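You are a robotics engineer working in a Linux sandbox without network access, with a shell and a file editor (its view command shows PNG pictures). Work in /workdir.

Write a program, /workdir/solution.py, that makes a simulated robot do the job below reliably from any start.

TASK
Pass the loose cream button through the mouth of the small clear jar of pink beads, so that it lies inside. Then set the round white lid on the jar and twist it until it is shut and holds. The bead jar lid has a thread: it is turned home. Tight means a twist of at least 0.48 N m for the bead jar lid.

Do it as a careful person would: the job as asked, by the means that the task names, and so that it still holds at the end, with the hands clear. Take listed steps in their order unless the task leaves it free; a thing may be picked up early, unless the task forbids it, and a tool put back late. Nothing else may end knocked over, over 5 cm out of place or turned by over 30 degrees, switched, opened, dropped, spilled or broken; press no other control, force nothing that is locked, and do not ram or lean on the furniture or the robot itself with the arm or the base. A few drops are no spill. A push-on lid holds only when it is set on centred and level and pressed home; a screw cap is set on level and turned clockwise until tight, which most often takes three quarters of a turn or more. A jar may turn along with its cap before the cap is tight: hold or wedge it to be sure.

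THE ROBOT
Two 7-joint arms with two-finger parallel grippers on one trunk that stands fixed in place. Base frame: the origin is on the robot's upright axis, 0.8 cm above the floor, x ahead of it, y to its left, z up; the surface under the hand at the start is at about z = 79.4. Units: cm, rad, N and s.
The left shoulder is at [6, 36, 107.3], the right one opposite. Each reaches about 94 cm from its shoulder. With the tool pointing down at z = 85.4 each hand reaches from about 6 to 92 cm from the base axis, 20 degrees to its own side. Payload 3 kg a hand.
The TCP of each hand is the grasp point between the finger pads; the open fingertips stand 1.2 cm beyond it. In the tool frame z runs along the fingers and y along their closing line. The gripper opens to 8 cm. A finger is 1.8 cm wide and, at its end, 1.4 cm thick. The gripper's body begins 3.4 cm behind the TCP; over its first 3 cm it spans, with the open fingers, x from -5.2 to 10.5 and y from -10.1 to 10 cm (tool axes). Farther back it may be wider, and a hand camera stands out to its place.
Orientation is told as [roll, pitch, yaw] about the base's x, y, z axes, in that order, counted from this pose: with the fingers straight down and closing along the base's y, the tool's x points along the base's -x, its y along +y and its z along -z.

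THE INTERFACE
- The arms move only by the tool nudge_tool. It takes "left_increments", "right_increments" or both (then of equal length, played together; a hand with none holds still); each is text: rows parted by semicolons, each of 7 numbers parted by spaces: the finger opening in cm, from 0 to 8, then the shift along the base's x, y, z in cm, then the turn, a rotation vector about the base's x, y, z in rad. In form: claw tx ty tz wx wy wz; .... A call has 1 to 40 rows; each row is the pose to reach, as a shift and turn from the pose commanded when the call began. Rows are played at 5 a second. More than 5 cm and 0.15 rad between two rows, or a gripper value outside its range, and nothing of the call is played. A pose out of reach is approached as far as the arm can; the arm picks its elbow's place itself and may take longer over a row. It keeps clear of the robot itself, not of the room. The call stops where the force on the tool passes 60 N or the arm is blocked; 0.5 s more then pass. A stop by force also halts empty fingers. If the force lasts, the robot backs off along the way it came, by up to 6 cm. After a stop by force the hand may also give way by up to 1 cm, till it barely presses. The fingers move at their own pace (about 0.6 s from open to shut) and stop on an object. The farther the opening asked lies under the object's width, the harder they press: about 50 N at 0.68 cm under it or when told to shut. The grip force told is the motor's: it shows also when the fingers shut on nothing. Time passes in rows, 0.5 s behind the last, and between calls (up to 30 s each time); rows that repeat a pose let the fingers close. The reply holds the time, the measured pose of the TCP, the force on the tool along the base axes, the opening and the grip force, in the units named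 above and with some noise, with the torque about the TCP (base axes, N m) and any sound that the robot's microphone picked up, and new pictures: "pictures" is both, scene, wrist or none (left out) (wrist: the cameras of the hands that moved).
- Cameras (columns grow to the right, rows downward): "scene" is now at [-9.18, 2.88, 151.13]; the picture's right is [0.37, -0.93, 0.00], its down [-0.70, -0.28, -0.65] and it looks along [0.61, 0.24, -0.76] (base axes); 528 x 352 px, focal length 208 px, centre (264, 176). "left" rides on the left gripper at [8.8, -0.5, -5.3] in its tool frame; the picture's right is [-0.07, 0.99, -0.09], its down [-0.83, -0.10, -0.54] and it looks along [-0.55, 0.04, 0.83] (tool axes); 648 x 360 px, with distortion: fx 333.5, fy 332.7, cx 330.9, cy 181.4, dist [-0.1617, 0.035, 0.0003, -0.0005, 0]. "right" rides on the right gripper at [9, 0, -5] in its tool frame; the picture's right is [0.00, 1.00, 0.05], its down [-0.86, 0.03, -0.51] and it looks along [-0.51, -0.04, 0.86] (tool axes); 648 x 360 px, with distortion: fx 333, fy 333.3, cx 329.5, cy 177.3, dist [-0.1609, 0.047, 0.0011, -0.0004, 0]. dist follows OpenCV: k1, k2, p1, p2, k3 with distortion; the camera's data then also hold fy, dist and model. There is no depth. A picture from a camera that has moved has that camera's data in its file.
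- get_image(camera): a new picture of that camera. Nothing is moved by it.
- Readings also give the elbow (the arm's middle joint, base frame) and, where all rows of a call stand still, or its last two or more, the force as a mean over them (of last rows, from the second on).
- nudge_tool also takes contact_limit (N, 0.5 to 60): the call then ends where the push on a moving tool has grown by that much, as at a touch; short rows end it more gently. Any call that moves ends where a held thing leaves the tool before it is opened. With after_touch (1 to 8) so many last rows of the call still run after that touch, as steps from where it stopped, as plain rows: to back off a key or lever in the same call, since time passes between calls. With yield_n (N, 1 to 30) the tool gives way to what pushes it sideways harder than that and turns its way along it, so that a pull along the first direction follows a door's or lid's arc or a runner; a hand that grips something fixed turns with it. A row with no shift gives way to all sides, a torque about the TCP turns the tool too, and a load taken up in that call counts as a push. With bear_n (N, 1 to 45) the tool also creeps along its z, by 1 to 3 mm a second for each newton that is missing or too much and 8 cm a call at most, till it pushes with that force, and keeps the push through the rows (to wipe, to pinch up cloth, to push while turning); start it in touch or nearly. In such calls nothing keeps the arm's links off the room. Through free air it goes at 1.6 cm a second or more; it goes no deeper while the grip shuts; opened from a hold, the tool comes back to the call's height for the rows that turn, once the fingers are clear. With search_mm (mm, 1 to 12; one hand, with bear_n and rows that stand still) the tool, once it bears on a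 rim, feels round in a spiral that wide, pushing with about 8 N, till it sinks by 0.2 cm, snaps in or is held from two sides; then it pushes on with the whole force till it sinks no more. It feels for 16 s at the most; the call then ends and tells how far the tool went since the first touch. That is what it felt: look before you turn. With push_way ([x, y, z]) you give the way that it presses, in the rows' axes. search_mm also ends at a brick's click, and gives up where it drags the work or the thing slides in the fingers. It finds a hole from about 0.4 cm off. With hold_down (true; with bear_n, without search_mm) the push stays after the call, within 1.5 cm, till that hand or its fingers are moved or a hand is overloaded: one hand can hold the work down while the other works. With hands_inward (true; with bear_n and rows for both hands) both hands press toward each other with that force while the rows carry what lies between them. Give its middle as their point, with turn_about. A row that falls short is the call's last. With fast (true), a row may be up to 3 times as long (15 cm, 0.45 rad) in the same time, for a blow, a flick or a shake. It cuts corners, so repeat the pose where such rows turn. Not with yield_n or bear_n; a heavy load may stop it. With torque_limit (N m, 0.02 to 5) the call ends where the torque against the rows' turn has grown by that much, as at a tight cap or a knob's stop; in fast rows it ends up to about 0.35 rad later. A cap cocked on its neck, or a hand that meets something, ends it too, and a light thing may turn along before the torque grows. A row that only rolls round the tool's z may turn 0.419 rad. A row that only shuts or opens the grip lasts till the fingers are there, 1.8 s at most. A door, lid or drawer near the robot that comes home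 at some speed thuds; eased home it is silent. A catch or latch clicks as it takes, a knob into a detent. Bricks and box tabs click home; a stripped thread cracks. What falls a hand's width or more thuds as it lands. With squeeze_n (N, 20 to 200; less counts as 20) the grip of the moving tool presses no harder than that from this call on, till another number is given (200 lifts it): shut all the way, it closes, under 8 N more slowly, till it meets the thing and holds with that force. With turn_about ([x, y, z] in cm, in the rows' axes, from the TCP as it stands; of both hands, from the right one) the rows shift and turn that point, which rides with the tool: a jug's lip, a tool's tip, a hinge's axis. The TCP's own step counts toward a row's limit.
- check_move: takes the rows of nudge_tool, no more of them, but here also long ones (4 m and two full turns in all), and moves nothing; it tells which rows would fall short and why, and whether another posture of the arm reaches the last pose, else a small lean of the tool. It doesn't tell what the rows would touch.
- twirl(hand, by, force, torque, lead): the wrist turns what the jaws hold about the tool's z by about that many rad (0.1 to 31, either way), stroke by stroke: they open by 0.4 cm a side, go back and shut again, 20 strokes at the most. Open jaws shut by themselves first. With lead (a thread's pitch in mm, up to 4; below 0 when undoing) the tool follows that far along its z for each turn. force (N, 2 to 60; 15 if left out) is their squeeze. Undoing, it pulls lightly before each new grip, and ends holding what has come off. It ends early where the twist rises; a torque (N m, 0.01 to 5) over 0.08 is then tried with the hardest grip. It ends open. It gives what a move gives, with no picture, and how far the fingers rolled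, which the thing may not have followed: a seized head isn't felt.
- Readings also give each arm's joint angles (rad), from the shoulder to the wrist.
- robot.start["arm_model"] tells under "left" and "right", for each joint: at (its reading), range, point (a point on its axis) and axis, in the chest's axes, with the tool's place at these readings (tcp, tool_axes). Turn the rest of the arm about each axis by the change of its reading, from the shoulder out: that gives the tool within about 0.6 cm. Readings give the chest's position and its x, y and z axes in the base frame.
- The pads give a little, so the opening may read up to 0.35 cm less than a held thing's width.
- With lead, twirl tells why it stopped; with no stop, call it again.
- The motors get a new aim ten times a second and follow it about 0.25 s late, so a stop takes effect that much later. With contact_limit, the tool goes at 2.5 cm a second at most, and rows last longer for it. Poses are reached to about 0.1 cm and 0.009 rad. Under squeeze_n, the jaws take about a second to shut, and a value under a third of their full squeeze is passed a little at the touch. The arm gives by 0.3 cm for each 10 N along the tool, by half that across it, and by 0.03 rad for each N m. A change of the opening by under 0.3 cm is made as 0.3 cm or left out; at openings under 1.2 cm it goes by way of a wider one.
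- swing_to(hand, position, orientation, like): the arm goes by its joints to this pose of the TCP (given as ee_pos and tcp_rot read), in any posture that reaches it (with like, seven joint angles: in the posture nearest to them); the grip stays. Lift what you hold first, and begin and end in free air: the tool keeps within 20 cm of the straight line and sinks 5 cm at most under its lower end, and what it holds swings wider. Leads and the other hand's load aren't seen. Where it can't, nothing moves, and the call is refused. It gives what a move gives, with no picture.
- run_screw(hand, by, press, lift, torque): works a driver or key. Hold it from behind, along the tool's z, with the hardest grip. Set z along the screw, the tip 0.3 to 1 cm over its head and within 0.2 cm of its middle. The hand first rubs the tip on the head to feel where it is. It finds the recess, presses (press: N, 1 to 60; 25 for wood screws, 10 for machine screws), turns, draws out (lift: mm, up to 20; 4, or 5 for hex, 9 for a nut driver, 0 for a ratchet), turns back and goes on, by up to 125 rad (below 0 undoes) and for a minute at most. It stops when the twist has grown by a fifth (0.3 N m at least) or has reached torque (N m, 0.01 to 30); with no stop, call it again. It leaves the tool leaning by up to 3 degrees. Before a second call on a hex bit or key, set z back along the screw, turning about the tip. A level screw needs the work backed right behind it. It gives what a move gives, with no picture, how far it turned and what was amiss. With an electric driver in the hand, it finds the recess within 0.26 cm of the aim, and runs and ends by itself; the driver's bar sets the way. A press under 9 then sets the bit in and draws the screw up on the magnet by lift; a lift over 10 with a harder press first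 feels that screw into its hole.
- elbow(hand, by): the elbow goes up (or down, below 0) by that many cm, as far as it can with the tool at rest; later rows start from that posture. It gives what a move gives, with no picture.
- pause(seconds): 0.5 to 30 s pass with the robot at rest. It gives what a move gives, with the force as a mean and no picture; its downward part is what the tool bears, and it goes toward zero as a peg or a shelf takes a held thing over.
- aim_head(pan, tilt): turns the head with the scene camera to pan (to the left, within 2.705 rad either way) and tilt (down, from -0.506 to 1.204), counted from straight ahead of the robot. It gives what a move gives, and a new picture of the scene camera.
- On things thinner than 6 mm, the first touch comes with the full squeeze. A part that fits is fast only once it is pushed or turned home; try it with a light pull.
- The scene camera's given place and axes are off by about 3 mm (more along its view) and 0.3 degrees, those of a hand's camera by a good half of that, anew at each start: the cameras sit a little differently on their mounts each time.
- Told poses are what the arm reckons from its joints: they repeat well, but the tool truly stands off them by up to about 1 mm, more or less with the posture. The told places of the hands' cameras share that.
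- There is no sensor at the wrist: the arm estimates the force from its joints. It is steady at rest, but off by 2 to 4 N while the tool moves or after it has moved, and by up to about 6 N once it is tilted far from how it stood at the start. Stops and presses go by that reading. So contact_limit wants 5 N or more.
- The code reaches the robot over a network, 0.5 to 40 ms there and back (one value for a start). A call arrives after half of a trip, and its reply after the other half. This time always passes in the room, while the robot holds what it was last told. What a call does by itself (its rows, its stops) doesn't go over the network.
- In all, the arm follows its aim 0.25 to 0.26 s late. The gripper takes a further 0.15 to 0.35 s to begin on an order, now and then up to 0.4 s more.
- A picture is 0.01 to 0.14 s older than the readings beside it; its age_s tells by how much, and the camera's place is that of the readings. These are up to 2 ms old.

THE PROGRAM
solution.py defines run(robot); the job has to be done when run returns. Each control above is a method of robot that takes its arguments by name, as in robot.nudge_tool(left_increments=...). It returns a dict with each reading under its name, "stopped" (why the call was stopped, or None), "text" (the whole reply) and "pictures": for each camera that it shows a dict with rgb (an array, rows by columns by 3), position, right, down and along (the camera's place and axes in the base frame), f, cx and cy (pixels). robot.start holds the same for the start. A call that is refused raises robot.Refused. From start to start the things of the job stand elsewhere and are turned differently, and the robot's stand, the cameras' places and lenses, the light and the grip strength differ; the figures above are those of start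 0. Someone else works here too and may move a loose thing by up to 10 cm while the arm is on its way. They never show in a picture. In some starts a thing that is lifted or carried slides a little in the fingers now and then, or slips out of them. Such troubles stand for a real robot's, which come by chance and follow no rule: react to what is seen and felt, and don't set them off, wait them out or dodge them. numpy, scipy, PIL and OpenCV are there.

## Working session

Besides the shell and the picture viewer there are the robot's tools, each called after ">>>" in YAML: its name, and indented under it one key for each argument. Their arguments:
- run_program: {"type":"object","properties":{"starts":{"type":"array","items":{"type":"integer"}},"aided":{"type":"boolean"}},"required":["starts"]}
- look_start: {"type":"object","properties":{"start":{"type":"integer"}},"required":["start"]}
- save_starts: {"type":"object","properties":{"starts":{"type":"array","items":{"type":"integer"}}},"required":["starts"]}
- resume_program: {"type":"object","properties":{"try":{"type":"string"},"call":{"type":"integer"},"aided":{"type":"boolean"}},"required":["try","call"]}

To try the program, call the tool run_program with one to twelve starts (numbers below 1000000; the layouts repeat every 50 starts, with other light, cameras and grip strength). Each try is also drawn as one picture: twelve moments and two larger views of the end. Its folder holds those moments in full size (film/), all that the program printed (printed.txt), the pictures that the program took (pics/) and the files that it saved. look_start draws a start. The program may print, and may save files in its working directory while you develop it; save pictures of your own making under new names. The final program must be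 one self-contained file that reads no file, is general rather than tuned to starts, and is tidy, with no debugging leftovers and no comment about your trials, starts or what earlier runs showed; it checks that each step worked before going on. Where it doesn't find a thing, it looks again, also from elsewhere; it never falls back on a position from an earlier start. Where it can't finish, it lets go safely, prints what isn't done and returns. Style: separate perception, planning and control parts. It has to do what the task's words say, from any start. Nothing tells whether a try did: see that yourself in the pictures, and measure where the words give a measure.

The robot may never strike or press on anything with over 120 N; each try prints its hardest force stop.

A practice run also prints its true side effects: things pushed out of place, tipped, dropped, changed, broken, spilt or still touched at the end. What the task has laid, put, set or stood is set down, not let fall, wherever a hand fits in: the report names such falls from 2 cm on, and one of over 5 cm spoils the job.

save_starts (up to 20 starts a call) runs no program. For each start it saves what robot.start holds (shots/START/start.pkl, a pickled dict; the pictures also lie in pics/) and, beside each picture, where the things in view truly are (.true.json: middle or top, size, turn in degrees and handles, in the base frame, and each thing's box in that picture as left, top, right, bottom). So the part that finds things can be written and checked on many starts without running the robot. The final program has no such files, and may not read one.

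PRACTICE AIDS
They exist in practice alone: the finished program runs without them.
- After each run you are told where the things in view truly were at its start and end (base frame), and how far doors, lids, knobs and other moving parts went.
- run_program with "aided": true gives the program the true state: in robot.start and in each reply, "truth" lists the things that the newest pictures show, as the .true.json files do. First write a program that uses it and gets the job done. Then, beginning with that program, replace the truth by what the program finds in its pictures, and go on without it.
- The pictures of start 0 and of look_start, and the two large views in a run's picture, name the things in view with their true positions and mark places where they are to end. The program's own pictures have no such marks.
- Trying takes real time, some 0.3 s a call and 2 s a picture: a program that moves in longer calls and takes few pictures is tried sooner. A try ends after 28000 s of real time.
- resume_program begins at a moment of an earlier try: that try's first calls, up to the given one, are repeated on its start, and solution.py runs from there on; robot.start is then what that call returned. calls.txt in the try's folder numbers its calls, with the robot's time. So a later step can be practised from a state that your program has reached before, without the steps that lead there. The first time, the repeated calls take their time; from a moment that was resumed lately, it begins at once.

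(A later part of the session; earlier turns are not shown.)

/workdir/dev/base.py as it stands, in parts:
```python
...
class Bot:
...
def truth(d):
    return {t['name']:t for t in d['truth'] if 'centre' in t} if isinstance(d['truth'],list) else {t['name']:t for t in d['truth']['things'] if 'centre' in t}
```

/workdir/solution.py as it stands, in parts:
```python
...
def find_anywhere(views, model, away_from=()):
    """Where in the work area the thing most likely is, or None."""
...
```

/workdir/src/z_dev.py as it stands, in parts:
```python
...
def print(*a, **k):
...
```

```bash
cd /workdir && grep -n -B8 -A6 clings runs/023_start14/dev.txt | cut -c1-250; tail -42 runs/023_start14/log.txt | sed -E 's/\[ *-?[0-9.]+( +-?[0-9.]+){6} *\]  \[\[/ [[/' | cut -c1-220; head -30 runs/023_start103/dev.txt | cut -c1-250
```

```text
23-   locate lid err [ 0.1  -0.01] dia 4.97 [5.0, 5.0, 1.1] z 73.41 74.63 [73.4, 74.5] [ 0.12 -0.08]
24-   grasp right 1.99 0.35 0.0
25-   in place lid [ 0.04 -0.03]
26-   mouth 0.47 [ 0.02 -0.04]
27-   locate jar err [0.07 0.1 ] dia 5.03 [5.0, 4.9, 6.3] z 73.41 79.71 [73.4, 79.7] [ 0.12 -0.08]
28-   in place jar [-0.15  0.04]
29-   touch [ 0.02  0.03 -0.51]
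30-   shift [0.08900000154972076, 0.2150000035762787, 0.32600000500679016]
31:   !! clings
32-   shift [0.09200000017881393, 0.22699999809265137, 0.33399999141693115]
33:   !! clings
34-   shift [0.09300000220537186, 0.2290000021457672, 0.3400000035762787]
35:   !! clings
36-   shift [0.08900000154972076, 0.22300000488758087, 0.3310000002384186]
37:   !! clings
38-   lid below rim 0.45
39-   ok: setting the lid on the jar 224.7
40-   locate lid err [0.06 0.06] dia 4.92 [5.0, 5.0, 1.1] z 79.26 80.42 [79.1, 80.3] [0.   0.14]
41-   stroke [ 0.08 -0.04 -0.12] [ 1.5 -2.1 12.5]
42-   shift [0.296999990940094, 0.02500000037252903, 0.16300000250339508]
43-   stroke [ 0.08 -0.08 -0.11] [ 3.9 -1.8 12.5]
241 325.5 nudge l 4 [ 0.    0.    0.    0.    0.    0.   -0.03]  -> [60.67 17.59 80.28] [ 0.   -0.87 -1.42] [-5.3 -1.5 -0.4] 4.9  [[60.7, 17.3, 79.4], [60.3, 17.6, 76.4], [60.7, 17.3, 76.5]] 
242 326.8 nudge l 4 [ 0.    0.    0.    0.    0.    0.   -0.03]  -> [60.7  17.58 80.28] [ 0.   -0.87 -1.45] [-5.9 -2.3  0. ] 4.9  [[60.7, 17.3, 79.4], [60.3, 17.6, 76.4], [60.7, 17.3, 76.5]] 
243 328.2 nudge l 4 [ 0.    0.    0.    0.    0.    0.   -0.03]  -> [60.68 17.58 80.27] [ 0.   -0.87 -1.48] [-4.8 -1.7 -0.7] 4.9  [[60.7, 17.3, 79.4], [60.3, 17.6, 76.4], [60.7, 17.3, 76.5]] 
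244 329.5 nudge l 4 [ 0.    0.    0.    0.    0.    0.   -0.03]  -> [60.68 17.58 80.27] [ 0.   -0.87 -1.51] [-4.4 -1.4 -0.2] 4.9  [[60.7, 17.3, 79.4], [60.3, 17.6, 76.4], [60.7, 17.3, 76.5]] 
245 330.8 nudge l 4 [ 0.    0.    0.    0.    0.    0.   -0.03]  -> [60.71 17.63 80.27] [ 0.   -0.87 -1.54] [-5.4 -2.6  0.2] 4.9  [[60.7, 17.3, 79.4], [60.3, 17.6, 76.4], [60.7, 17.3, 76.5]] 
246 332.2 nudge l 4 [ 0.    0.    0.    0.    0.    0.   -0.03]  -> [60.71 17.61 80.27] [ 0.   -0.87 -1.57] [-4.4 -1.8 -0.4] 4.9  [[60.7, 17.3, 79.4], [60.3, 17.6, 76.4], [60.7, 17.3, 76.5]] 
247 333.5 nudge l 4 [ 0.    0.    0.    0.    0.    0.   -0.03]  -> [60.71 17.6  80.27] [ 0.   -0.87 -1.6 ] [-3.7 -1.5  0.3] 4.9  [[60.7, 17.3, 79.4], [60.3, 17.6, 76.4], [60.7, 17.3, 76.5]] 
248 334.9 nudge l 4 [ 0.    0.    0.    0.    0.    0.   -0.03]  -> [60.75 17.62 80.29] [ 0.   -0.87 -1.63] [-4.8 -1.6  0.6] 4.9  [[60.7, 17.3, 79.4], [60.3, 17.6, 76.4], [60.7, 17.3, 76.5]] 
249 336.2 nudge l 4 [ 0.    0.    0.    0.    0.    0.   -0.03]  -> [60.74 17.62 80.28] [ 0.   -0.87 -1.66] [-4.7 -1.6  1.3] 4.9  [[60.7, 17.3, 79.4], [60.3, 17.6, 76.4], [60.7, 17.3, 76.5]] 
250 337.5 nudge l 4 [ 0.    0.    0.    0.    0.    0.   -0.03]  -> [60.75 17.66 80.28] [ 0.   -0.87 -1.69] [-4.7 -2.   1.6] 4.9  [[60.7, 17.3, 79.4], [60.3, 17.6, 76.4], [60.7, 17.3, 76.5]] 
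251 338.9 nudge l 4 [ 0.    0.    0.    0.    0.    0.   -0.03]  -> [60.77 17.63 80.28] [ 0.   -0.87 -1.72] [-4.3 -1.9  1.1] 4.9  [[60.7, 17.3, 79.4], [60.3, 17.6, 76.4], [60.7, 17.3, 76.5]] 
252 340.2 nudge l 4 [ 0.    0.    0.    0.    0.    0.   -0.03]  -> [60.78 17.62 80.28] [ 0.   -0.87 -1.74] [-3.9 -1.8  0.8] 4.9  [[60.7, 17.3, 79.4], [60.3, 17.6, 76.4], [60.7, 17.3, 76.5]] 
253 341.8 nudge l 3 [4.95 0.   0.   0.   0.   0.   0.  ]  -> [60.78 17.61 80.29] [ 0.   -0.87 -1.75] [-3.7 -1.6  0.5] 4.99  [[60.7, 17.3, 79.4], [60.3, 17.6, 76.4], [60.7, 17.3, 76.5]] 
254 343.0 nudge l 3 [5.3 0.  0.  0.  0.  0.  0. ]  -> [60.78 17.6  80.29] [ 0.   -0.87 -1.75] [-2.4 -1.5  0.5] 5.28  [[60.6, 17.3, 79.4], [60.3, 17.6, 76.4], [60.6, 17.3, 76.5]] 
255 344.5 nudge l 3 [5.7 0.  0.  0.  0.  0.  0. ]  -> [60.83 17.65 80.28] [ 0.   -0.87 -1.75] [-2.9 -1.2  0.1] 5.68  [[60.6, 17.3, 79.4], [60.3, 17.6, 76.4], [60.6, 17.3, 76.5]] 
256 346.1 nudge l 3 [6.4 0.  0.  0.  0.  0.  0. ]  -> [60.83 17.64 80.29] [ 0.   -0.87 -1.75] [-2.8 -1.2  0. ] 6.38  [[60.6, 17.3, 79.4], [60.3, 17.6, 76.4], [60.6, 17.3, 76.5]] 
257 347.3 nudge l 3 [ 6.4  -0.17 -0.    0.04  0.    0.    0.36] {'contact_limit': 10} -> [60.64 17.66 80.39] [ 0.   -0.87 -1.4 ] [-2.9 -1.4 -0.2] 6.38  [[60.6, 17.3, 79.4], [60.3, 17.6, 76.4], [60.6, 17.3, 76.5]] 
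258 349.3 nudge l 3 [0. 0. 0. 0. 0. 0. 0.] {'squeeze_n': 200} -> [60.61 17.65 80.34] [ 0.   -0.87 -1.39] [-3.3 -1.4 -0.1] 4.87  [[60.6, 17.3, 79.4], [60.3, 17.6, 76.4], [60.6, 17.3, 76.5]] 
259 350.7 nudge l 4 [ 0.    0.    0.    0.    0.    0.   -0.03]  -> [60.63 17.65 80.34] [ 0.   -0.87 -1.41] [-3.3 -1.3  0.3] 4.87  [[60.7, 17.3, 79.4], [60.3, 17.6, 76.4], [60.7, 17.3, 76.5]] 
260 352.0 nudge l 4 [ 0.    0.    0.    0.    0.    0.   -0.03]  -> [60.65 17.66 80.34] [ 0.   -0.87 -1.45] [-3.6 -1.6  0.5] 4.87  [[60.7, 17.3, 79.4], [60.3, 17.6, 76.4], [60.7, 17.3, 76.5]] 
261 353.3 nudge l 4 [ 0.    0.    0.    0.    0.    0.   -0.03]  -> [60.67 17.66 80.34] [ 0.   -0.87 -1.48] [-4.  -1.5  0.4] 4.87  [[60.7, 17.3, 79.4], [60.3, 17.6, 76.4], [60.7, 17.3, 76.5]] 
262 354.7 nudge l 4 [ 0.    0.    0.    0.    0.    0.   -0.03]  -> [60.69 17.64 80.31] [ 0.   -0.87 -1.5 ] [-3.9 -1.5  0.6] 4.87  [[60.7, 17.3, 79.4], [60.3, 17.6, 76.4], [60.7, 17.3, 76.5]] 
263 356.0 nudge l 4 [ 0.    0.    0.    0.    0.    0.   -0.03]  -> [60.69 17.65 80.31] [ 0.   -0.87 -1.54] [-3.9 -1.5  0.2] 4.87  [[60.7, 17.3, 79.4], [60.3, 17.6, 76.4], [60.7, 17.3, 76.5]] 
264 357.4 nudge l 4 [ 0.    0.    0.    0.    0.    0.   -0.03]  -> [60.71 17.65 80.31] [ 0.   -0.87 -1.56] [-5.  -1.8  0.2] 4.87  [[60.7, 17.3, 79.4], [60.3, 17.6, 76.4], [60.7, 17.3, 76.5]] 
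265 358.7 nudge l 4 [ 0.    0.    0.    0.    0.    0.   -0.03]  -> [60.73 17.66 80.31] [-0.   -0.87 -1.58] [-5.5 -1.8  0.4] 4.87  [[60.7, 17.3, 79.4], [60.3, 17.6, 76.4], [60.7, 17.3, 76.5]] 
266 360.0 nudge l 4 [ 0.    0.    0.    0.    0.    0.   -0.01]  -> [60.74 17.68 80.3 ] [-0.   -0.87 -1.59] [-5.7 -2.3  0.2] 4.87  [[60.7, 17.3, 79.4], [60.3, 17.6, 76.4], [60.7, 17.3, 76.5]] 
267 361.7 nudge l 3 [4.92 0.   0.   0.   0.   0.   0.  ]  -> [60.66 17.65 80.33] [ 0.   -0.87 -1.61] [-4.5 -1.4 -0.2] 4.87  [[60.6, 17.3, 79.4], [60.3, 17.6, 76.4], [60.6, 17.3, 76.5]] 
268 362.8 nudge l 3 [5.27 0.   0.   0.   0.   0.   0.  ]  -> [60.65 17.65 80.33] [ 0.   -0.87 -1.61] [-4.6 -1.1 -0.4] 5.28  [[60.6, 17.3, 79.4], [60.3, 17.6, 76.4], [60.6, 17.3, 76.5]] 
269 363.9 nudge l 3 [5.67 0.   0.   0.   0.   0.   0.  ]  -> [60.65 17.65 80.33] [ 0.   -0.87 -1.61] [-4.7 -1.  -0.2] 5.68  [[60.6, 17.3, 79.4], [60.3, 17.6, 76.4], [60.6, 17.3, 76.5]] 
270 365.3 nudge l 3 [6.37 0.   0.   0.   0.   0.   0.  ]  -> [60.65 17.65 80.33] [ 0.   -0.87 -1.61] [-4.7 -1.3 -0.2] 6.38  [[60.6, 17.3, 79.4], [60.3, 17.6, 76.4], [60.6, 17.3, 76.5]] 
271 366.8 nudge l 3 [8. 0. 0. 0. 0. 0. 0.]  -> [60.65 17.66 80.33] [ 0.   -0.87 -1.61] [-5.  -1.2 -0.3] 7.97  [[60.6, 17.3, 79.4], [60.3, 17.6, 76.4], [60.6, 17.3, 76.5]] 
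272 367.8 nudge l 2 [ 8.   -0.8   4.41  2.   -0.   -0.    0.22]  -> [59.86 22.02 82.3 ] [ 0.   -0.87 -1.39] [-2.4 -2.4  0.8] 7.97  [[60.7, 17.3, 79.4], [60.3, 17.6, 76.4], [60.7, 17.3, 76.5]] 
275 370.5 nudge r 3 [4.92 0.   0.   0.   0.   0.   0.  ]  -> [60.68 16.89 77.4 ] [-0.    1.22 -1.58] [-3.  -1.2  1.2] 4.96  [[60.6, 17.3, 79.4], [60.3, 17.6, 76.4], [60.6, 17.3, 76.5]] 
276 371.6 nudge r 3 [5.27 0.   0.   0.   0.   0.   0.  ]  -> [60.68 16.89 77.4 ] [-0.    1.22 -1.58] [-3.  -1.1  1.3] 5.25  [[60.5, 17.3, 79.4], [60.3, 17.6, 76.4], [60.5, 17.3, 76.5]] 
277 373.0 nudge r 3 [5.67 0.   0.   0.   0.   0.   0.  ]  -> [60.68 16.89 77.4 ] [-0.    1.22 -1.58] [-2.9 -1.1  1.2] 5.65  [[60.5, 17.3, 79.4], [60.3, 17.6, 76.4], [60.5, 17.3, 76.5]] 
278 374.5 nudge r 3 [6.37 0.   0.   0.   0.   0.   0.  ]  -> [60.68 16.89 77.4 ] [-0.    1.22 -1.58] [-2.9 -1.1  1.3] 6.35  [[60.5, 17.3, 79.4], [60.3, 17.6, 76.4], [60.5, 17.3, 76.5]] 
281 377.1 nudge r 3 [8. 0. 0. 0. 0. 0. 0.]  -> [60.68 16.89 77.4 ] [-0.    1.22 -1.58] [-3.  -1.1  1.2] 8.0  [[60.5, 17.3, 79.4], [60.3, 17.6, 76.4], [60.5, 17.3, 76.5]] 
282 378.1 nudge r 2 [ 8.    0.04 -4.53  2.   -0.   -0.    0.  ]  -> [60.73 12.35 79.29] [ 0.    1.22 -1.57] [-2.1  1.4  0.6] 8.0  [[60.5, 17.3, 79.4], [60.3, 17.6, 76.4], [60.5, 17.3, 76.5]] 
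285 380.7 nudge l 5 [ 8.    0.    0.   15.09 -0.    0.   -0.  ]  -> [59.89 22.06 97.41] [ 0.   -0.87 -1.39] [-2.5 -1.7 -1.5] 7.97  [[60.5, 17.3, 79.4], [60.3, 17.6, 76.4], [60.5, 17.3, 76.5]] 
286 383.9 swing l 1 []  -> [ 35.98  48.06 117.93] [-0.    0.    0.01] [ 0.3 -0.3 -0.1] 7.97  [[60.5, 17.3, 79.4], [60.3, 17.6, 76.4], [60.5, 17.3, 76.5]] 
287 386.0 nudge r 7 [ 8.   -9.72 -8.58 18.05 -0.    0.    0.  ]  -> [50.99  3.72 97.4 ] [ 0.    1.21 -1.57] [-3.9  0.2  0.8] 8.0  [[60.5, 17.3, 79.4], [60.3, 17.6, 76.4], [60.5, 17.3, 76.5]] 
288 389.1 swing r 1 []  -> [ 35.99 -48.04 118.01] [-0. -0.  0.] [1.6 0.8 1.3] 8.0  [[60.5, 17.3, 79.4], [60.3, 17.6, 76.4], [60.5, 17.3, 76.5]] 
   survey 80.88 [('button', array([27.64, 22.04])), ('lid', array([ 39.4 , -27.25])), ('jar', array([ 64.86, -71.17])), ('glass', array([43.6, 44.2]))]
Setback in putting the button into the jar: the jar is no longer where it was
   survey 80.88 [('button', array([27.64, 22.04])), ('lid', array([ 39.4 , -27.25])), ('jar', array([ 64.9, -71.3])), ('glass', array([43.6, 44.2]))]
Setback in putting the button into the jar: the jar is no longer where it was
   survey 80.88 [('button', array([27.64, 22.04])), ('lid', array([ 39.4 , -27.25])), ('jar', array([27.21, -2.56])), ('glass', array([43.6, 44.2]))]
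   mouth 0.48 [ 0.02 -0.17]
   mouth 0.58 [0.03 0.01]
   locate jar err [0.03 0.04] dia 5.3 [5.5, 5.4, 6.9] z 80.88 87.56 [80.3, 87.3] [-0.1   0.18]
   check: right hand would fall short: row 3, 4 (row 3: the arm would meet the other arm; short by 10.2 cm and 0.087 rad; no clear posture reaches the last pose from here
   locate button err [-0.06  0.06] dia 2.19 [2.3, 2.3, 0.4] z 80.88 81.21 [80.3, 80.7] [-0.1   0.18]
   grasp right 1.99 1.29 0.0
   in place button [-0.32 -0.46]
   !! 196.6 ['heard: thud', 'stopped in row 10 (right hand): the held thing left the tool; the commanded pose is now the measured one']
Setback in putting the button into the jar: stopped in row 10 (right hand): the held thing left the tool; the commanded pose is now the measured one
   mouth 0.58 [0.02 0.04]
   locate jar err [0.02 0.02] dia 5.3 [5.5, 5.4, 6.9] z 80.41 87.09 [80.3, 87.3] [-0.1   0.18]
   button area 0.0
   mouth 0.57 [0.01 0.09]
   locate jar err [0.02 0.03] dia 5.3 [5.5, 5.4, 6.9] z 80.41 87.09 [80.3, 87.3] [-0.1   0.18]
   check: right hand would fall short: row 3, 4 (row 3: the arm would meet the other arm; short by 3.4 cm and 0.035 rad; no clear posture reaches the last pose from here;
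   locate button err [ 0. -0.] dia 2.24 [2.3, 2.3, 0.4] z 80.41 80.75 [80.3, 80.7] [-0.1   0.18]
   grasp right 1.99 1.29 0.0
   in place button [-0.2   0.02]
   mouth 0.58 [0.02 0.05]
   locate jar err [0.02 0.01] dia 5.3 [5.5, 5.4, 6.9] z 80.41 87.09 [80.3, 87.3] [-0.1   0.18]
   in place jar [-0.31  0.01]
   rim jar err [0.02 0.01] dia 5.3 [5.5, 5.4, 6.9] z 80.41 87.32 [80.3, 87.3] 80.4082024011992
   check: right hand would fall short: row 7, 8 (row 7: joint 2, 7 at its end (1 is at the shoulder); short by 0.3 cm and 0.489 rad; another posture of the arm reaches th
   mouth 0.59 [0.02 0.02]
   locate jar err [0.   0.02] dia 5.3 [5.5, 5.4, 6.9] z 80.41 87.32 [80.3, 87.3] [-0.1   0.18]
```

```bash
cd /workdir && cat > dev/lg.sh <<'E'
#!/bin/bash
# dev/lg.sh run t0 t1 : log without joints
awk -v a=$2 -v b=$3 '$2>=a && $2<=b' runs/$1/log.txt | python -c "
import sys,re
for l in sys.stdin:
    a,b=l.split('->'); b=re.sub(r'\[ *-?[0-9.]+( +-?[0-9.]+){6} *\]','',b)
    print(re.sub(r' +',' ',a+'->'+b).replace('stopped in row','STOP').strip()[:${4:-260}])"
E
chmod +x dev/lg.sh; dev/lg.sh 023_start14 170 226
```

```text
129 171.5 nudge r 17 [ 0. 0.03 -0.05 -2.4 0. -0. -0. ] {'contact_limit': 6.0} -> [60.99 18.03 80.72] [ 0. -0. -0.8] [-0.1 -0.2 2.9] 4.9 STOP 15 (right hand): the force on the tool changed by as much as was asked; the commanded pose now lies on the row's li [[6
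132 174.2 nudge r 3 [4.95 0. 0. 0. 0. 0. 0. ] -> [61. 18.03 80.73] [ 0. -0. -0.8] [ 0. -0.1 2.6] 4.99 [[60.9, 18.0, 79.7], [61.1, 18.4, 76.5], [60.9, 18.0, 76.5]]
133 175.3 nudge r 3 [5.3 0. 0. 0. 0. 0. 0. ] -> [61. 18.03 80.73] [ 0. -0. -0.8] [0. 0. 2.8] 5.28 [[60.8, 17.9, 79.7], [60.9, 18.2, 76.5], [60.8, 17.9, 76.5]]
134 176.9 nudge r 3 [5.7 0. 0. 0. 0. 0. 0. ] -> [61. 18.03 80.73] [ 0. -0. -0.8] [ 0. -0.2 2.6] 5.68 [[60.7, 17.7, 79.7], [60.8, 18.1, 76.5], [60.7, 17.7, 76.5]]
135 178.4 nudge r 3 [6.4 0. 0. 0. 0. 0. 0. ] -> [61. 18.03 80.72] [ 0. -0. -0.8] [ 0. -0.1 2.6] 6.38 [[60.4, 17.5, 79.7], [60.3, 17.9, 76.4], [60.4, 17.5, 76.5]]
138 181.4 nudge r 3 [0. 0. 0. 0. 0. 0. 0.] {'squeeze_n': 20} -> [61. 18.03 80.72] [ 0. -0. -0.8] [0.2 0. 2.5] 4.9 [[60.9, 18.0, 79.7], [60.7, 18.5, 76.4], [60.9, 18.0, 76.5]]
141 184.2 nudge r 3 [4.95 0. 0. 0. 0. 0. 0. ] -> [60.99 18.02 80.72] [ 0. -0. -0.8] [ 0.1 -0.2 2.7] 4.99 [[60.9, 18.0, 79.7], [60.5, 18.3, 76.4], [60.9, 18.0, 76.5]]
142 185.3 nudge r 3 [5.3 0. 0. 0. 0. 0. 0. ] -> [60.99 18.02 80.72] [ 0. -0. -0.8] [ 0. -0.2 2.7] 5.28 [[60.8, 17.9, 79.7], [60.4, 18.2, 76.4], [60.8, 17.9, 76.5]]
143 186.8 nudge r 3 [5.7 0. 0. 0. 0. 0. 0. ] -> [60.99 18.02 80.72] [ 0. -0. -0.8] [-0.1 -0.3 2.6] 5.68 [[60.7, 17.7, 79.7], [60.3, 18.0, 76.4], [60.7, 17.7, 76.5]]
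144 188.4 nudge r 3 [6.4 0. 0. 0. 0. 0. 0. ] -> [60.99 18.02 80.72] [ 0. -0. -0.8] [ 0. -0.3 2.7] 6.38 [[60.4, 17.5, 79.7], [60.0, 17.8, 76.4], [60.4, 17.5, 76.5]]
147 191.6 nudge r 3 [0. 0. 0. 0. 0. 0. 0.] {'squeeze_n': 20} -> [60.99 18.02 80.72] [ 0. -0. -0.8] [ 0. -0.2 2.5] 4.9 [[60.9, 18.0, 79.7], [60.5, 18.2, 76.4], [60.9, 18.0, 76.5]]
150 194.3 nudge r 3 [4.95 0. 0. 0. 0. 0. 0. ] -> [60.99 18.02 80.73] [ 0. -0. -0.8] [ 0. -0.5 2.4] 4.99 [[60.9, 18.0, 79.7], [60.8, 18.3, 76.4], [60.9, 18.0, 76.5]]
151 195.5 nudge r 3 [5.3 0. 0. 0. 0. 0. 0. ] -> [61. 18.02 80.73] [ 0. -0. -0.8] [-0.1 -0.5 2.4] 5.28 [[60.8, 17.9, 79.7], [60.6, 18.3, 76.4], [60.8, 17.9, 76.5]]
152 196.8 nudge r 3 [5.7 0. 0. 0. 0. 0. 0. ] -> [61. 18.02 80.73] [ 0. -0. -0.8] [ 0.1 -0.5 2.4] 5.68 [[60.7, 17.7, 79.7], [60.5, 18.1, 76.4], [60.7, 17.7, 76.5]]
153 198.1 nudge r 3 [6.4 0. 0. 0. 0. 0. 0. ] -> [61. 18.03 80.73] [ 0. -0. -0.8] [ 0.1 -0.6 2.4] 6.38 [[60.4, 17.5, 79.7], [60.0, 17.7, 76.4], [60.4, 17.5, 76.5]]
156 201.2 nudge r 3 [0. 0. 0. 0. 0. 0. 0.] {'squeeze_n': 20} -> [61. 18.03 80.73] [ 0. -0. -0.8] [ 0.3 -0.2 2.7] 4.9 [[61.0, 18.0, 79.7], [60.5, 18.3, 76.4], [61.0, 18.0, 76.5]]
159 203.9 nudge r 3 [4.95 0. 0. 0. 0. 0. 0. ] -> [61. 18.02 80.73] [ 0. -0. -0.8] [ 0.1 -0.4 2.4] 4.96 [[61.0, 18.0, 79.7], [60.5, 18.2, 76.4], [61.0, 18.0, 76.5]]
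160 205.0 nudge r 3 [5.3 0. 0. 0. 0. 0. 0. ] -> [61. 18.02 80.73] [ 0. -0. -0.8] [ 0.2 -0.6 2.6] 5.25 [[60.9, 17.9, 79.7], [60.4, 18.1, 76.4], [60.9, 17.9, 76.5]]
161 206.4 nudge r 3 [5.7 0. 0. 0. 0. 0. 0. ] -> [61. 18.02 80.73] [ 0. -0. -0.8] [ 0.1 -0.5 2.4] 5.65 [[60.7, 17.7, 79.7], [60.3, 18.1, 76.4], [60.7, 17.7, 76.5]]
162 207.9 nudge r 3 [6.4 0. 0. 0. 0. 0. 0. ] -> [61. 18.02 80.72] [ 0. -0. -0.8] [ 0. -0.5 2.5] 6.35 [[60.5, 17.5, 79.7], [60.0, 17.7, 76.4], [60.5, 17.5, 76.5]]
165 210.9 nudge r 3 [0. 0. 0. 0. 0. 0. 0.] {'squeeze_n': 20} -> [61. 18.03 80.72] [ 0. -0. -0.8] [ 0.1 -0.3 2.4] 4.9 [[61.0, 18.0, 79.7], [60.6, 18.3, 76.4], [61.0, 18.0, 76.5]]
166 212.6 nudge r 3 [4.95 0. 0. 0. 0. 0. 0. ] -> [61. 18.02 80.72] [ 0. -0. -0.8] [ 0.3 -0.4 2.6] 4.96 [[61.0, 18.0, 79.7], [60.5, 18.2, 76.4], [61.0, 18.0, 76.5]]
167 213.7 nudge r 3 [5.3 0. 0. 0. 0. 0. 0. ] -> [61. 18.02 80.72] [ 0. -0. -0.8] [ 0.2 -0.4 2.6] 5.25 [[60.9, 17.9, 79.7], [60.5, 18.2, 76.4], [60.9, 17.9, 76.5]]
168 215.0 nudge r 3 [5.7 0. 0. 0. 0. 0. 0. ] -> [61. 18.02 80.72] [ 0. -0. -0.8] [ 0.1 -0.4 2.4] 5.65 [[60.7, 17.7, 79.7], [60.3, 18.1, 76.4], [60.7, 17.7, 76.5]]
169 216.4 nudge r 3 [6.4 0. 0. 0. 0. 0. 0. ] -> [61. 18.02 80.72] [ 0. -0. -0.8] [ 0. -0.5 2.5] 6.35 [[60.5, 17.5, 79.7], [60.1, 17.8, 76.4], [60.5, 17.5, 76.5]]
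170 217.1 nudge r 1 [6.4 0. 0. 1. 0. 0. 0. ] -> [60.97 18.01 81.67] [ 0. -0. -0.8] [0. 1.5 0.4] 6.35 [[60.6, 17.4, 79.7], [60.1, 17.6, 76.4], [60.6, 17.4, 76.5]]
171 218.1 nudge r 2 [ 6.4 0.02 0.02 1.09 0. 0. -0. ] -> [61. 17.98 82.83] [ 0. -0. -0.8] [-0.8 -0.2 1.5] 6.35 [[60.6, 17.4, 79.7], [60.1, 17.6, 76.4], [60.6, 17.4, 76.5]]
172 220.8 nudge r 3 [1.5 0. 0. 0. 0. 0. 0. ] -> [61.01 17.97 82.78] [ 0. -0. -0.8] [-0.7 -0.7 1.2] 1.45 [[60.6, 17.4, 79.7], [60.1, 17.6, 76.4], [60.6, 17.4, 76.5]]
173 223.8 nudge r 20 [ 1.5 -0.02 0.06 -2.88 0. 0. 0. ] {'contact_limit': 6.0} -> [61.06 18.05 81.62] [ 0. -0. -0.8] [ 0. -0.2 3. ] 1.45 STOP 12 (right hand): the force on the tool changed by as much as was asked; the commanded pose now lies on the row's li [[6
174 224.7 nudge r 1 [1.5 0. 0. 1. 0. 0. 0. ] -> [60.97 18.01 82.54] [ 0. -0. -0.8] [-2.4 0.6 3.1] 1.45 [[60.6, 17.4, 79.7], [60.2, 17.7, 76.4], [60.6, 17.4, 76.5]]
```

```bash
cd /workdir && cat dev/base.py; sed -n 128,138p runs/023_start14/calls.txt | cut -c1-200; ls runs | tail -30
```

```text
import numpy as np, cv2, pickle
from scipy.spatial.transform import Rotation as Ro
np.set_printoptions(precision=2,suppress=True,linewidth=200)
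DOWN=np.diag([-1.,1,-1])
def rz(a): return Ro.from_rotvec([0,0,a]).as_matrix()
def ry(a): return Ro.from_rotvec([0,a,0]).as_matrix()
def att(yaw,lean=0.0):
    # lean>0 raises the camera side
    return rz(yaw)@ry(lean)@DOWN
class Bot:
    def __init__(s,robot):
        s.r=robot; s.last=robot.start; s.n=0
    def pose(s,h):
        return np.array(s.last[h+'_ee_pos']),Ro.from_euler('xyz',s.last[h+'_tcp_rot']).as_matrix()@DOWN
    def gap(s,h): return s.last[h+'_finger_gap']
    def rows(s,h,p,R,gap,step=4.0,ang=0.13):
        p0,R0=s.pose(h)
        d=np.zeros(3) if p is None else np.array(p)-p0
        w=np.zeros(3) if R is None else Ro.from_matrix(R@R0.T).as_rotvec()
        n=int(max(1,np.ceil(np.linalg.norm(d)/step),np.ceil(np.linalg.norm(w)/ang)))
        return '; '.join(' '.join('%.4f'%v for v in [gap,*(d*k/n),*(w*k/n)]) for k in range(1,n+1))
    def go(s,h,p,R,gap,step=4.0,ang=0.13,**kw):
        s.last=s.r.nudge_tool(**{h+'_increments':s.rows(h,p,R,gap,step,ang)},**kw)
        s.say(h); return s.last
    def raw(s,h,rows,**kw):
        s.last=s.r.nudge_tool(**{h+'_increments':'; '.join(' '.join('%.4f'%v for v in r) for r in rows)},**kw)
        s.say(h); return s.last
    def swing(s,h,p,R,**kw):
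        s.last=s.r.swing_to(hand=h,position=[float(v) for v in p],orientation=[float(v) for v in Ro.from_matrix(R@DOWN).as_euler('xyz')],**kw)
        s.say(h); return s.last
    def say(s,h):
        l=s.last
        print(l['clock'],h,l[h+'_ee_pos'],l[h+'_tcp_rot'],'F',l[h+'_contact_force'],'T',l[h+'_ft_torque'],'gap',l[h+'_finger_gap'],l[h+'_grasp_force'],'q',l[h+'_joint angles'],'STOP:',l['stopped'],[x for x in l['text'].split('\n') if not x.startswith(('left_','right_','clock','chest','head','left joints','right joints','stopped'))])
    def pic(s,c,tag=None):
        r=s.r.get_image(camera=c); p=r['pictures'][c]
        return p
def truth(d):
    return {t['name']:t for t in d['truth'] if 'centre' in t} if isinstance(d['truth'],list) else {t['name']:t for t in d['truth']['things'] if 'centre' in t}
128 167.9 s nudge_tool
129 171.5 s nudge_tool
130 172.5 s pause
131 172.6 s get_image
132 174.2 s nudge_tool
133 175.3 s nudge_tool
134 176.9 s nudge_tool
135 178.4 s nudge_tool
136 179.4 s pause
137 179.5 s get_image
138 181.4 s nudge_tool
013_start2
013_start3
013_start30
013_start4
013_start6
014_start4
015_start4
016_start4
017_start4
018_start1
019_start1
020_start1
021_start2
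021_start3
021_start4
021_start6
022_start1
022_start13
022_start14
022_start17
022_start30
022_start53
023_start103
023_start14
023_start19
023_start20
023_start25
023_start27
023_start33
023_start7
```

```bash
cd /workdir
cat dev/base.py > solution.py; cat >> solution.py <<'E'
def run(robot):
    b=Bot(robot); h='right'
    def do(tag,rows,**kw):
        b.last=robot.nudge_tool(right_increments='; '.join(' '.join('%.4f'%v for v in r) for r in rows),**kw)
        l=b.last; t=truth(l)
        print(tag,l[h+'_ee_pos'],l[h+'_tcp_rot'][2],'F',l[h+'_contact_force'],l[h+'_finger_gap'],[(t[n]['centre'],t[n].get('turn_deg',t[n].get('turn'))) for n in ('bead jar lid','bead jar') if n in t],l['stopped'])
    g=6.4
    x=np.array([np.cos(-.8),np.sin(-.8),0]); y=np.array([-x[1],x[0],0])
    do('still',[[g,0,0,0,0,0,0]]*2)
    do('away .3',[[g,*(-.3*y),0,0,0]]*2)
    do('back .3',[[g,*(.3*y),0,0,0]]*2)
    do('along .3',[[g,*(.3*x),0,0,0]]*2)
    do('back .3',[[g,*(-.3*x),0,0,0]]*2)
    for k in range(3): do('down .2',[[g,0,0,-.2,0,0,0]]*2)
    do('away .3',[[g,*(-.3*y),0,0,0]]*2)
    do('back .3',[[g,*(.3*y),0,0,0]]*2)
    for k in range(9): do('up .2',[[g,0,0,.2,0,0,0]]*2)
E
```

```text
(no output)
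```

>>> resume_program:
  try: "023_start14"
  call: 137
  aided: true

```text
start 14: the program ran to its end; ended at 197 s after 19 calls; force stops 0; side effects: the hand isn't clear of bead jar; picture: runs/024_start14/film.png
truly, at the start (base frame, cm): button middle [56.6, -11.1, 73.6], turned -78.0 degrees; bead jar top [60.9, 17.9, 73.8], turned 46.0 degrees; bead jar middle [60.9, 17.9, 76.5], turned 46.0 degrees; bead jar lid middle [61.8, -20.1, 74.0], turned -98.0 degrees; garden stamp case middle [76.9, 40.7, 73.9], turned -84.0 degrees; garden stamp case spine middle [76.2, 47.9, 73.7], turned to 90.0 degrees (shut 0.0, open 90.0); tea stamp case spine middle [89.9, 24.1, 74.7], turned to -0.0 degrees (shut 0.0, open 90.0); tea stamp case sleeve middle [90.4, 17.7, 75.3], turned to -0.0 degrees (shut 0.0, open 5.0); tea stamp case lid middle [90.4, 17.2, 75.1], turned to -0.0 degrees (shut 0.0, open 90.0); tea stamp case middle [90.4, 17.6, 74.3], turned -86.0 degrees; grid paper pad middle [83.9, 3.5, 73.8], turned -86.0 degrees
truly, at the end (base frame, cm): button middle [60.4, 17.7, 76.4], turned -109.0 degrees; bead jar top [60.5, 17.4, 73.8], turned 43.0 degrees; bead jar middle [60.5, 17.4, 76.5], turned 43.0 degrees; bead jar lid middle [60.5, 17.4, 79.7], turned -167.0 degrees; grid paper pad middle [83.9, 3.5, 73.8], turned -86.0 degrees; garden stamp case middle [76.9, 40.7, 73.9], turned -84.0 degrees; tea stamp case sleeve middle [90.4, 17.7, 75.3], turned to -0.0 degrees (shut 0.0, open 5.0); tea stamp case lid middle [90.4, 17.2, 75.1], turned to -0.0 degrees (shut 0.0, open 90.0); tea stamp case middle [90.4, 17.6, 74.3], turned -86.0 degrees; tea stamp case spine middle [89.9, 24.1, 74.7], turned to -0.0 degrees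 (shut 0.0, open 90.0); garden stamp case spine middle [76.2, 47.9, 73.7], turned to 90.0 degrees (shut 0.0, open 90.0); gift tag stamp middle [93.4, 4.7, 74.4], turned -127.0 degrees; craft mat middle [92.7, 2.2, 73.5], turned -86.0 degrees; month stamp case spine middle [92.0, -4.7, 74.7], turned to -0.0 degrees (shut 0.0, open 90.0); season stamp sheet middle [95.8, 0.4, 75.1], turned 53.0 degrees; month stamp case middle [95.9, 0.5, 75.0], turned 53.0 degrees
truly, parts that move: garden stamp case spine turns from 0 (shut) to 90 (open) degrees: 90 at the start, 90 to 90 on the way, 90 at the end; tea stamp case spine turns from 0 (shut) to 90 (open) degrees: -0 at the start, -0 to -0 on the way, -0 at the end; tea stamp case sleeve turns from 0 (shut) to 5 (open) degrees: -0 at the start, -0 to -0 on the way, -0 at the end; tea stamp case lid turns from 0 (shut) to 90 (open) degrees: -0 at the start, -0 to -0 on the way, -0 at the end; garden stamp case sleeve turns from 0 (shut) to 5 (open) degrees: -0 at the start, -0 to -0 on the way, -0 at the end; garden stamp case lid turns from 0 (shut) to 90 (open) degrees: 90 at the start, 90 to 90 on the way, 90 at the end; month stamp case spine turns from 0 (shut) to 90 (open) degrees: -0 at the start, -0 to -0 on the way, -0 at the end; stamp positioner lid turns from 0 (shut) to 174 (open) degrees: -0 at the start, -0 to -0 on the way, -0 at the end
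still [60.99, 18.02, 80.71] -0.799 F [-0.2, -0.2, 2.4] 6.38 [([60.4, 17.5, 79.7], None), ([60.4, 17.5, 76.5], None)] None
away .3 [60.74, 17.76, 80.71] -0.799 F [0.4, 0.5, 2.7] 6.38 [([60.2, 17.2, 79.7], None), ([60.2, 17.2, 76.5], None)] None
back .3 [61.01, 18.0, 80.71] -0.799 F [-0.6, -0.1, 2.8] 6.38 [([60.4, 17.5, 79.7], None), ([60.4, 17.5, 76.5], None)] None
along .3 [61.17, 17.78, 80.7] -0.799 F [-1.4, 0.1, 2.5] 6.38 [([60.5, 17.4, 79.7], None), ([60.5, 17.4, 76.5], None)] None
back .3 [60.98, 18.01, 80.72] -0.799 F [-1.6, 1.7, 2.3] 6.38 [([60.5, 17.4, 79.7], None), ([60.5, 17.4, 76.5], None)] None
down .2 [61.0, 18.03, 80.5] -0.799 F [-1.0, 1.9, 2.9] 6.38 [([60.5, 17.4, 79.7], None), ([60.5, 17.4, 76.5], None)] None
down .2 [61.01, 18.04, 80.31] -0.799 F [-1.3, 0.3, 1.8] 6.38 [([60.5, 17.4, 79.7], None), ([60.5, 17.4, 76.5], None)] None
down .2 [61.0, 18.05, 80.12] -0.799 F [-1.4, -0.5, 2.5] 6.38 [([60.5, 17.4, 79.7], None), ([60.5, 17.4, 76.5], None)] None
away .3 [60.73, 17.73, 80.1] -0.799 F [-2.0, 0.7, 3.0] 6.38 [([60.5, 17.4, 79.7], None), ([60.5, 17.4, 76.5], None)] None
back .3 [61.03, 17.99, 80.14] -0.799 F [-0.7, 0.3, 2.0] 6.38 [([60.5, 17.4, 79.7], None), ([60.5, 17.4, 76.5], None)] None
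up .2 [60.98, 17.98, 80.27] -0.799 F [0.5, 1.0, 1.0] 6.38 [([60.5, 17.4, 79.7], None), ([60.5, 17.4, 76.5], None)] None
up .2 [60.97, 17.98, 80.5] -0.799 F [0.7, 1.0, 1.3] 6.38 [([60.5, 17.4, 79.7], None), ([60.5, 17.4, 76.5], None)] None
up .2 [60.96, 17.98, 80.69] -0.799 F [1.2, 0.0, 1.3] 6.38 [([60.5, 17.4, 79.7], None), ([60.5, 17.4, 76.5], None)] None
up .2 [60.97, 17.97, 80.88] -0.799 F [1.3, 0.4, 1.1] 6.38 [([60.5, 17.4, 79.7], None), ([60.5, 17.4, 76.5], None)] None
up .2 [60.98, 17.97, 81.12] -0.799 F [-0.1, 0.6, 1.2] 6.38 [([60.5, 17.4, 79.7], None), ([60.5, 17.4, 76.5], None)] None
up .2 [60.97, 17.96, 81.32] -0.799 F [-0.2, 0.7, 1.2] 6.38 [([60.5, 17.4, 79.7], None), ([60.5, 17.4, 76.5], None)] None
up .2 [60.97, 17.97, 81.51] -0.799 F [0.3, 0.7, 0.3] 6.38 [([60.5, 17.4, 79.7], None), ([60.5, 17.4, 76.5], None)] None
up .2 [60.97, 17.96, 81.75] -0.799 F [0.7, -0.5, -0.2] 6.38 [([60.5, 17.4, 79.7], None), ([60.5, 17.4, 76.5], None)] None
up .2 [60.97, 17.95, 81.96] -0.799 F [1.2, 0.0, -0.5] 6.38 [([60.5, 17.4, 79.7], None), ([60.5, 17.4, 76.5], None)] None
```

```bash
cd /workdir && for r in 014 015 016 017; do echo == $r; head -3 runs/${r}_start4/calls.txt; wc -l runs/${r}_start4/calls.txt; cut -c1-200 runs/${r}_start4/printed.txt | head -14; done; wc -l runs/013_start4/calls.txt; tail -14 runs/013_start4/calls.txt
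```

```text
== 014
1 4.2 s nudge_tool
2 5.9 s nudge_tool
3 7.4 s nudge_tool
167 runs/014_start4/calls.txt
275.6 left [42.35, -16.2, 85.76] [0.002, 1.218, 1.578] F [0.9, -0.2, -1.0] T [0.15, -0.12, -0.38] gap 7.94 0.1 q [0.651, 0.536, 0.183, 2.117, 2.161, 0.822, 0.374] STOP: None []
275.6 right [44.08, -23.63, 90.44] [0.002, -0.806, 1.819] F [0.7, -0.9, -1.1] T [0.12, 0.08, -0.19] gap 7.98 0.1 q [1.531, -1.141, -1.712, 2.635, -0.565, 0.759, -1.414] STOP: None []
    [('bead jar', [43.6, -16.3, 84.8], 0), ('bead jar lid', [43.6, -16.3, 88.0], 0)]
    [('bead jar', [43.6, -16.3, 84.8], 0), ('bead jar lid', [43.6, -16.3, 88.0], 0)]
== 015
1 4.2 s nudge_tool
2 5.9 s nudge_tool
3 7.4 s nudge_tool
189 runs/015_start4/calls.txt
start 274.1 [42.34, -16.19, 85.77] [0.3, 1.4, 0.2] 5.35 55.1 [42.4, -16.8, 84.8] 0 57.0 None
open 5.4 275.7 [42.34, -16.2, 85.79] [-0.3, 0.5, 0.4] 5.46 16.8 [42.4, -16.5, 84.8] 0 51.0 None
open 5.8 276.9 [42.34, -16.2, 85.79] [-0.2, 0.5, 0.3] 5.77 0.1 [42.5, -16.5, 84.8] 0 51.0 None
open 6.1 278.1 [42.34, -16.2, 85.79] [-0.2, 0.5, 0.2] 6.05 0.1 [42.5, -16.5, 84.8] 0 51.0 None
open 6.5 279.4 [42.34, -16.2, 85.79] [-0.1, 0.5, 0.3] 6.47 0.0 [42.5, -16.5, 84.8] 0 51.0 None
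wait 283.0 [42.34, -16.2, 85.79] [-0.1, 0.4, 0.2] 6.47 0.0 [42.5, -16.5, 84.8] 0 51.0 None
wait 286.6 [42.34, -16.2, 85.79] [-0.2, 0.5, 0.2] 6.47 0.0 [42.5, -16.5, 84.8] 0 51.0 None
open 7.0 288.0 [42.34, -16.2, 85.79] [-0.2, 0.5, 0.1] 6.96 0.2 [42.5, -16.5, 84.8] 0 51.0 None
open 8.0 289.5 [42.34, -16.2, 85.79] [-0.2, 0.5, 0.1] 7.94 0.1 [42.5, -16.5, 84.8] 0 51.0 None
back 290.5 [42.36, -15.68, 85.81] [1.5, 1.1, -1.5] 7.94 0.0 [42.5, -16.5, 84.8] 0 51.0 None
back 291.5 [42.34, -15.16, 85.8] [-0.1, 0.3, -0.4] 7.94 0.0 [42.5, -16.5, 84.8] 0 51.0 None
back 292.4 [42.4, -14.61, 85.7] [0.8, 0.6, -0.9] 7.94 0.1 [42.5, -16.5, 84.8] 0 51.0 None
back 293.4 [42.35, -14.15, 85.75] [0.2, -0.1, -0.2] 7.94 0.1 [42.5, -16.5, 84.8] 0 51.0 None
== 016
1 4.2 s nudge_tool
2 5.9 s nudge_tool
3 7.4 s nudge_tool
183 runs/016_start4/calls.txt
start 274.1 [42.34, -16.19, 85.77] [0.3, 1.4, 0.2] 5.35 55.1 [42.4, -16.8, 84.8] 0 57.0 None
open 275.6 [42.33, -16.19, 85.77] [0.3, 0.4, 0.1] 7.94 0.1 [43.6, -16.3, 84.8] 0 46.0 None
aside 276.6 [41.84, -16.16, 85.74] [0.7, -0.6, -0.7] 7.94 0.5 [43.1, -16.2, 84.8] 0 45.0 None
aside 277.6 [41.33, -16.15, 85.76] [1.8, -0.1, -1.7] 7.94 0.1 [42.6, -16.2, 84.8] 0 44.0 None
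back 278.5 [41.34, -15.65, 85.8] [1.5, 1.3, -1.3] 7.94 0.1 [42.6, -16.0, 84.8] 0 46.0 None
back 279.5 [41.35, -15.14, 85.74] [0.2, 1.3, -0.7] 7.94 0.0 [42.6, -15.5, 84.8] 0 48.0 None
up 280.5 [41.37, -15.17, 86.26] [0.9, 1.1, -1.8] 7.94 0.0 [42.6, -15.5, 84.8] 0 48.0 None
up 281.4 [41.36, -15.17, 86.77] [0.2, 0.9, -1.0] 7.94 0.5 [42.6, -15.5, 84.8] 1 48.0 None
wait 292.0 [41.35, -15.17, 86.77] [0.2, 0.9, -1.0] 7.94 0.6 [42.6, -15.5, 84.8] 1 48.0 None
wait 302.6 [41.35, -15.17, 86.77] [0.2, 0.9, -1.2] 7.94 0.0 [42.6, -15.5, 84.8] 1 48.0 None
== 017
1 4.2 s nudge_tool
2 5.9 s nudge_tool
3 7.4 s nudge_tool
463 runs/017_start4/calls.txt
 | 200 sudden g5.39 rel321 d-0.01 | 200 steps g5.35 rel311 d 0.02 | 200 soft g5.35 rel330 d-0.01 | 20 sudden g5.39 rel311 d-0.04
 | 200 sudden g5.35 rel326 d-0.03 | 200 steps g5.42 rel323 d-0.05 | 200 soft g5.35 rel314 d-0.03 | 20 sudden g5.46 rel324 d 0.01
 | 200 sudden g5.42 rel320 d 0.03 | 200 steps g5.32 rel332 d 0.02 | 200 soft g5.39 rel321 d 0.70 >-0.01 | 20 sudden g5.42 rel327 d 0.02
 | 200 sudden g5.32 rel331 d-0.02 | 200 steps g5.42 rel321 d 0.01 | 200 soft g5.32 rel332 d-0.03 | 20 sudden g5.42 rel329 d 0.03
 | 200 sudden g5.32 rel336 d-0.07 | 200 steps g5.35 rel331 d-0.05 | 200 soft g5.32 rel335 d-0.06 | 20 sudden g5.35 rel334 d-0.07
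 | 200 sudden g5.42 rel323 d 0.00 | 200 steps g5.32 rel334 d-0.01 | 200 soft g5.35 rel329 d 0.03 | 20 sudden g5.46 rel317 d 0.01
 | 200 sudden g5.39 rel318 d 0.01 | 200 steps g5.39 rel323 d-0.03 | 200 soft g5.35 rel329 d 0.03 | 20 sudden g5.35 rel335 d-0.07
 | 200 sudden g5.32 rel336 d 0.01 | 200 steps g5.39 rel319 d-0.05 | 200 soft g5.35 rel329 d 0.02 | 20 sudden g5.39 rel338 d-0.05
 | 200 sudden g5.39 rel327 d-0.04 | 200 steps g5.42 rel323 d 0.04 | 200 soft g5.39 rel327 d-0.01 | 20 sudden g5.42 rel320 d-0.10
 | 200 sudden g5.35 rel339 d-0.00 | 200 steps g5.35 rel328 d 0.00 | 200 soft g5.35 rel330 d-0.03 | 20 sudden g5.42 rel340 d-0.01
 | 200 sudden g5.39 rel325 d 0.02 | 200 steps g5.42 rel320 d-0.04 | 200 soft g5.35 rel327 d 0.02 | 20 sudden g5.35 rel335 d-0.04
 | 200 sudden g5.39 rel322 d 0.07 | 200 steps g5.35 rel329 d-0.04 | 200 soft g5.35 rel329 d-0.06 | 20 sudden g5.46 rel325 d-0.07
169 runs/013_start4/calls.txt
156 264.0 s nudge_tool
157 264.8 s nudge_tool
158 266.3 s nudge_tool
159 267.6 s nudge_tool
160 268.9 s nudge_tool
161 270.3 s nudge_tool
162 271.6 s nudge_tool
163 273.1 s nudge_tool
164 274.1 s nudge_tool
165 275.6 s nudge_tool
166 276.5 s nudge_tool
167 281.3 s nudge_tool
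168 282.3 s nudge_tool
169 286.6 s nudge_tool
```

```bash
cd /workdir && cat dev/base.py > solution.py; cat >> solution.py <<'E'
def run(robot):
    b=Bot(robot); h='left'
    def do(tag,rows,**kw):
        b.last=robot.nudge_tool(left_increments='; '.join(' '.join('%.4f'%v for v in r) for r in rows),**kw)
        l=b.last; t=truth(l)
        print(tag,l[h+'_ee_pos'],'F',l[h+'_contact_force'],l[h+'_finger_gap'],[(t[n]['centre']) for n in ('bead jar lid','bead jar') if n in t],l['stopped'])
    g=8
    x=np.array([0,1.,0]); y=np.array([1.,0,0])
    do('still',[[g,0,0,0,0,0,0]]*2)
    def test():
        do('  pull .3',[[g,*(.3*y),0,0,0]]*2)
        do('  back .3',[[g,*(-.3*y),0,0,0]]*2)
    test()
    do('in .4',[[g,*(-.4*x),0,0,0]]*2); test()
    do('out .8',[[g,*(.8*x),0,0,0]]*2); test()
    do('in .4',[[g,*(-.4*x),0,0,0]]*2); test()
    do('up 1',[[g,0,0,1,0,0,0]]*2); test()
    do('down 1',[[g,0,0,-1,0,0,0]]*2); test()
    do('up 2',[[g,0,0,2,0,0,0]]*2); test()
    do('up 1',[[g,0,0,1,0,0,0]]*2); test()
E
```

```text
(no output)
```

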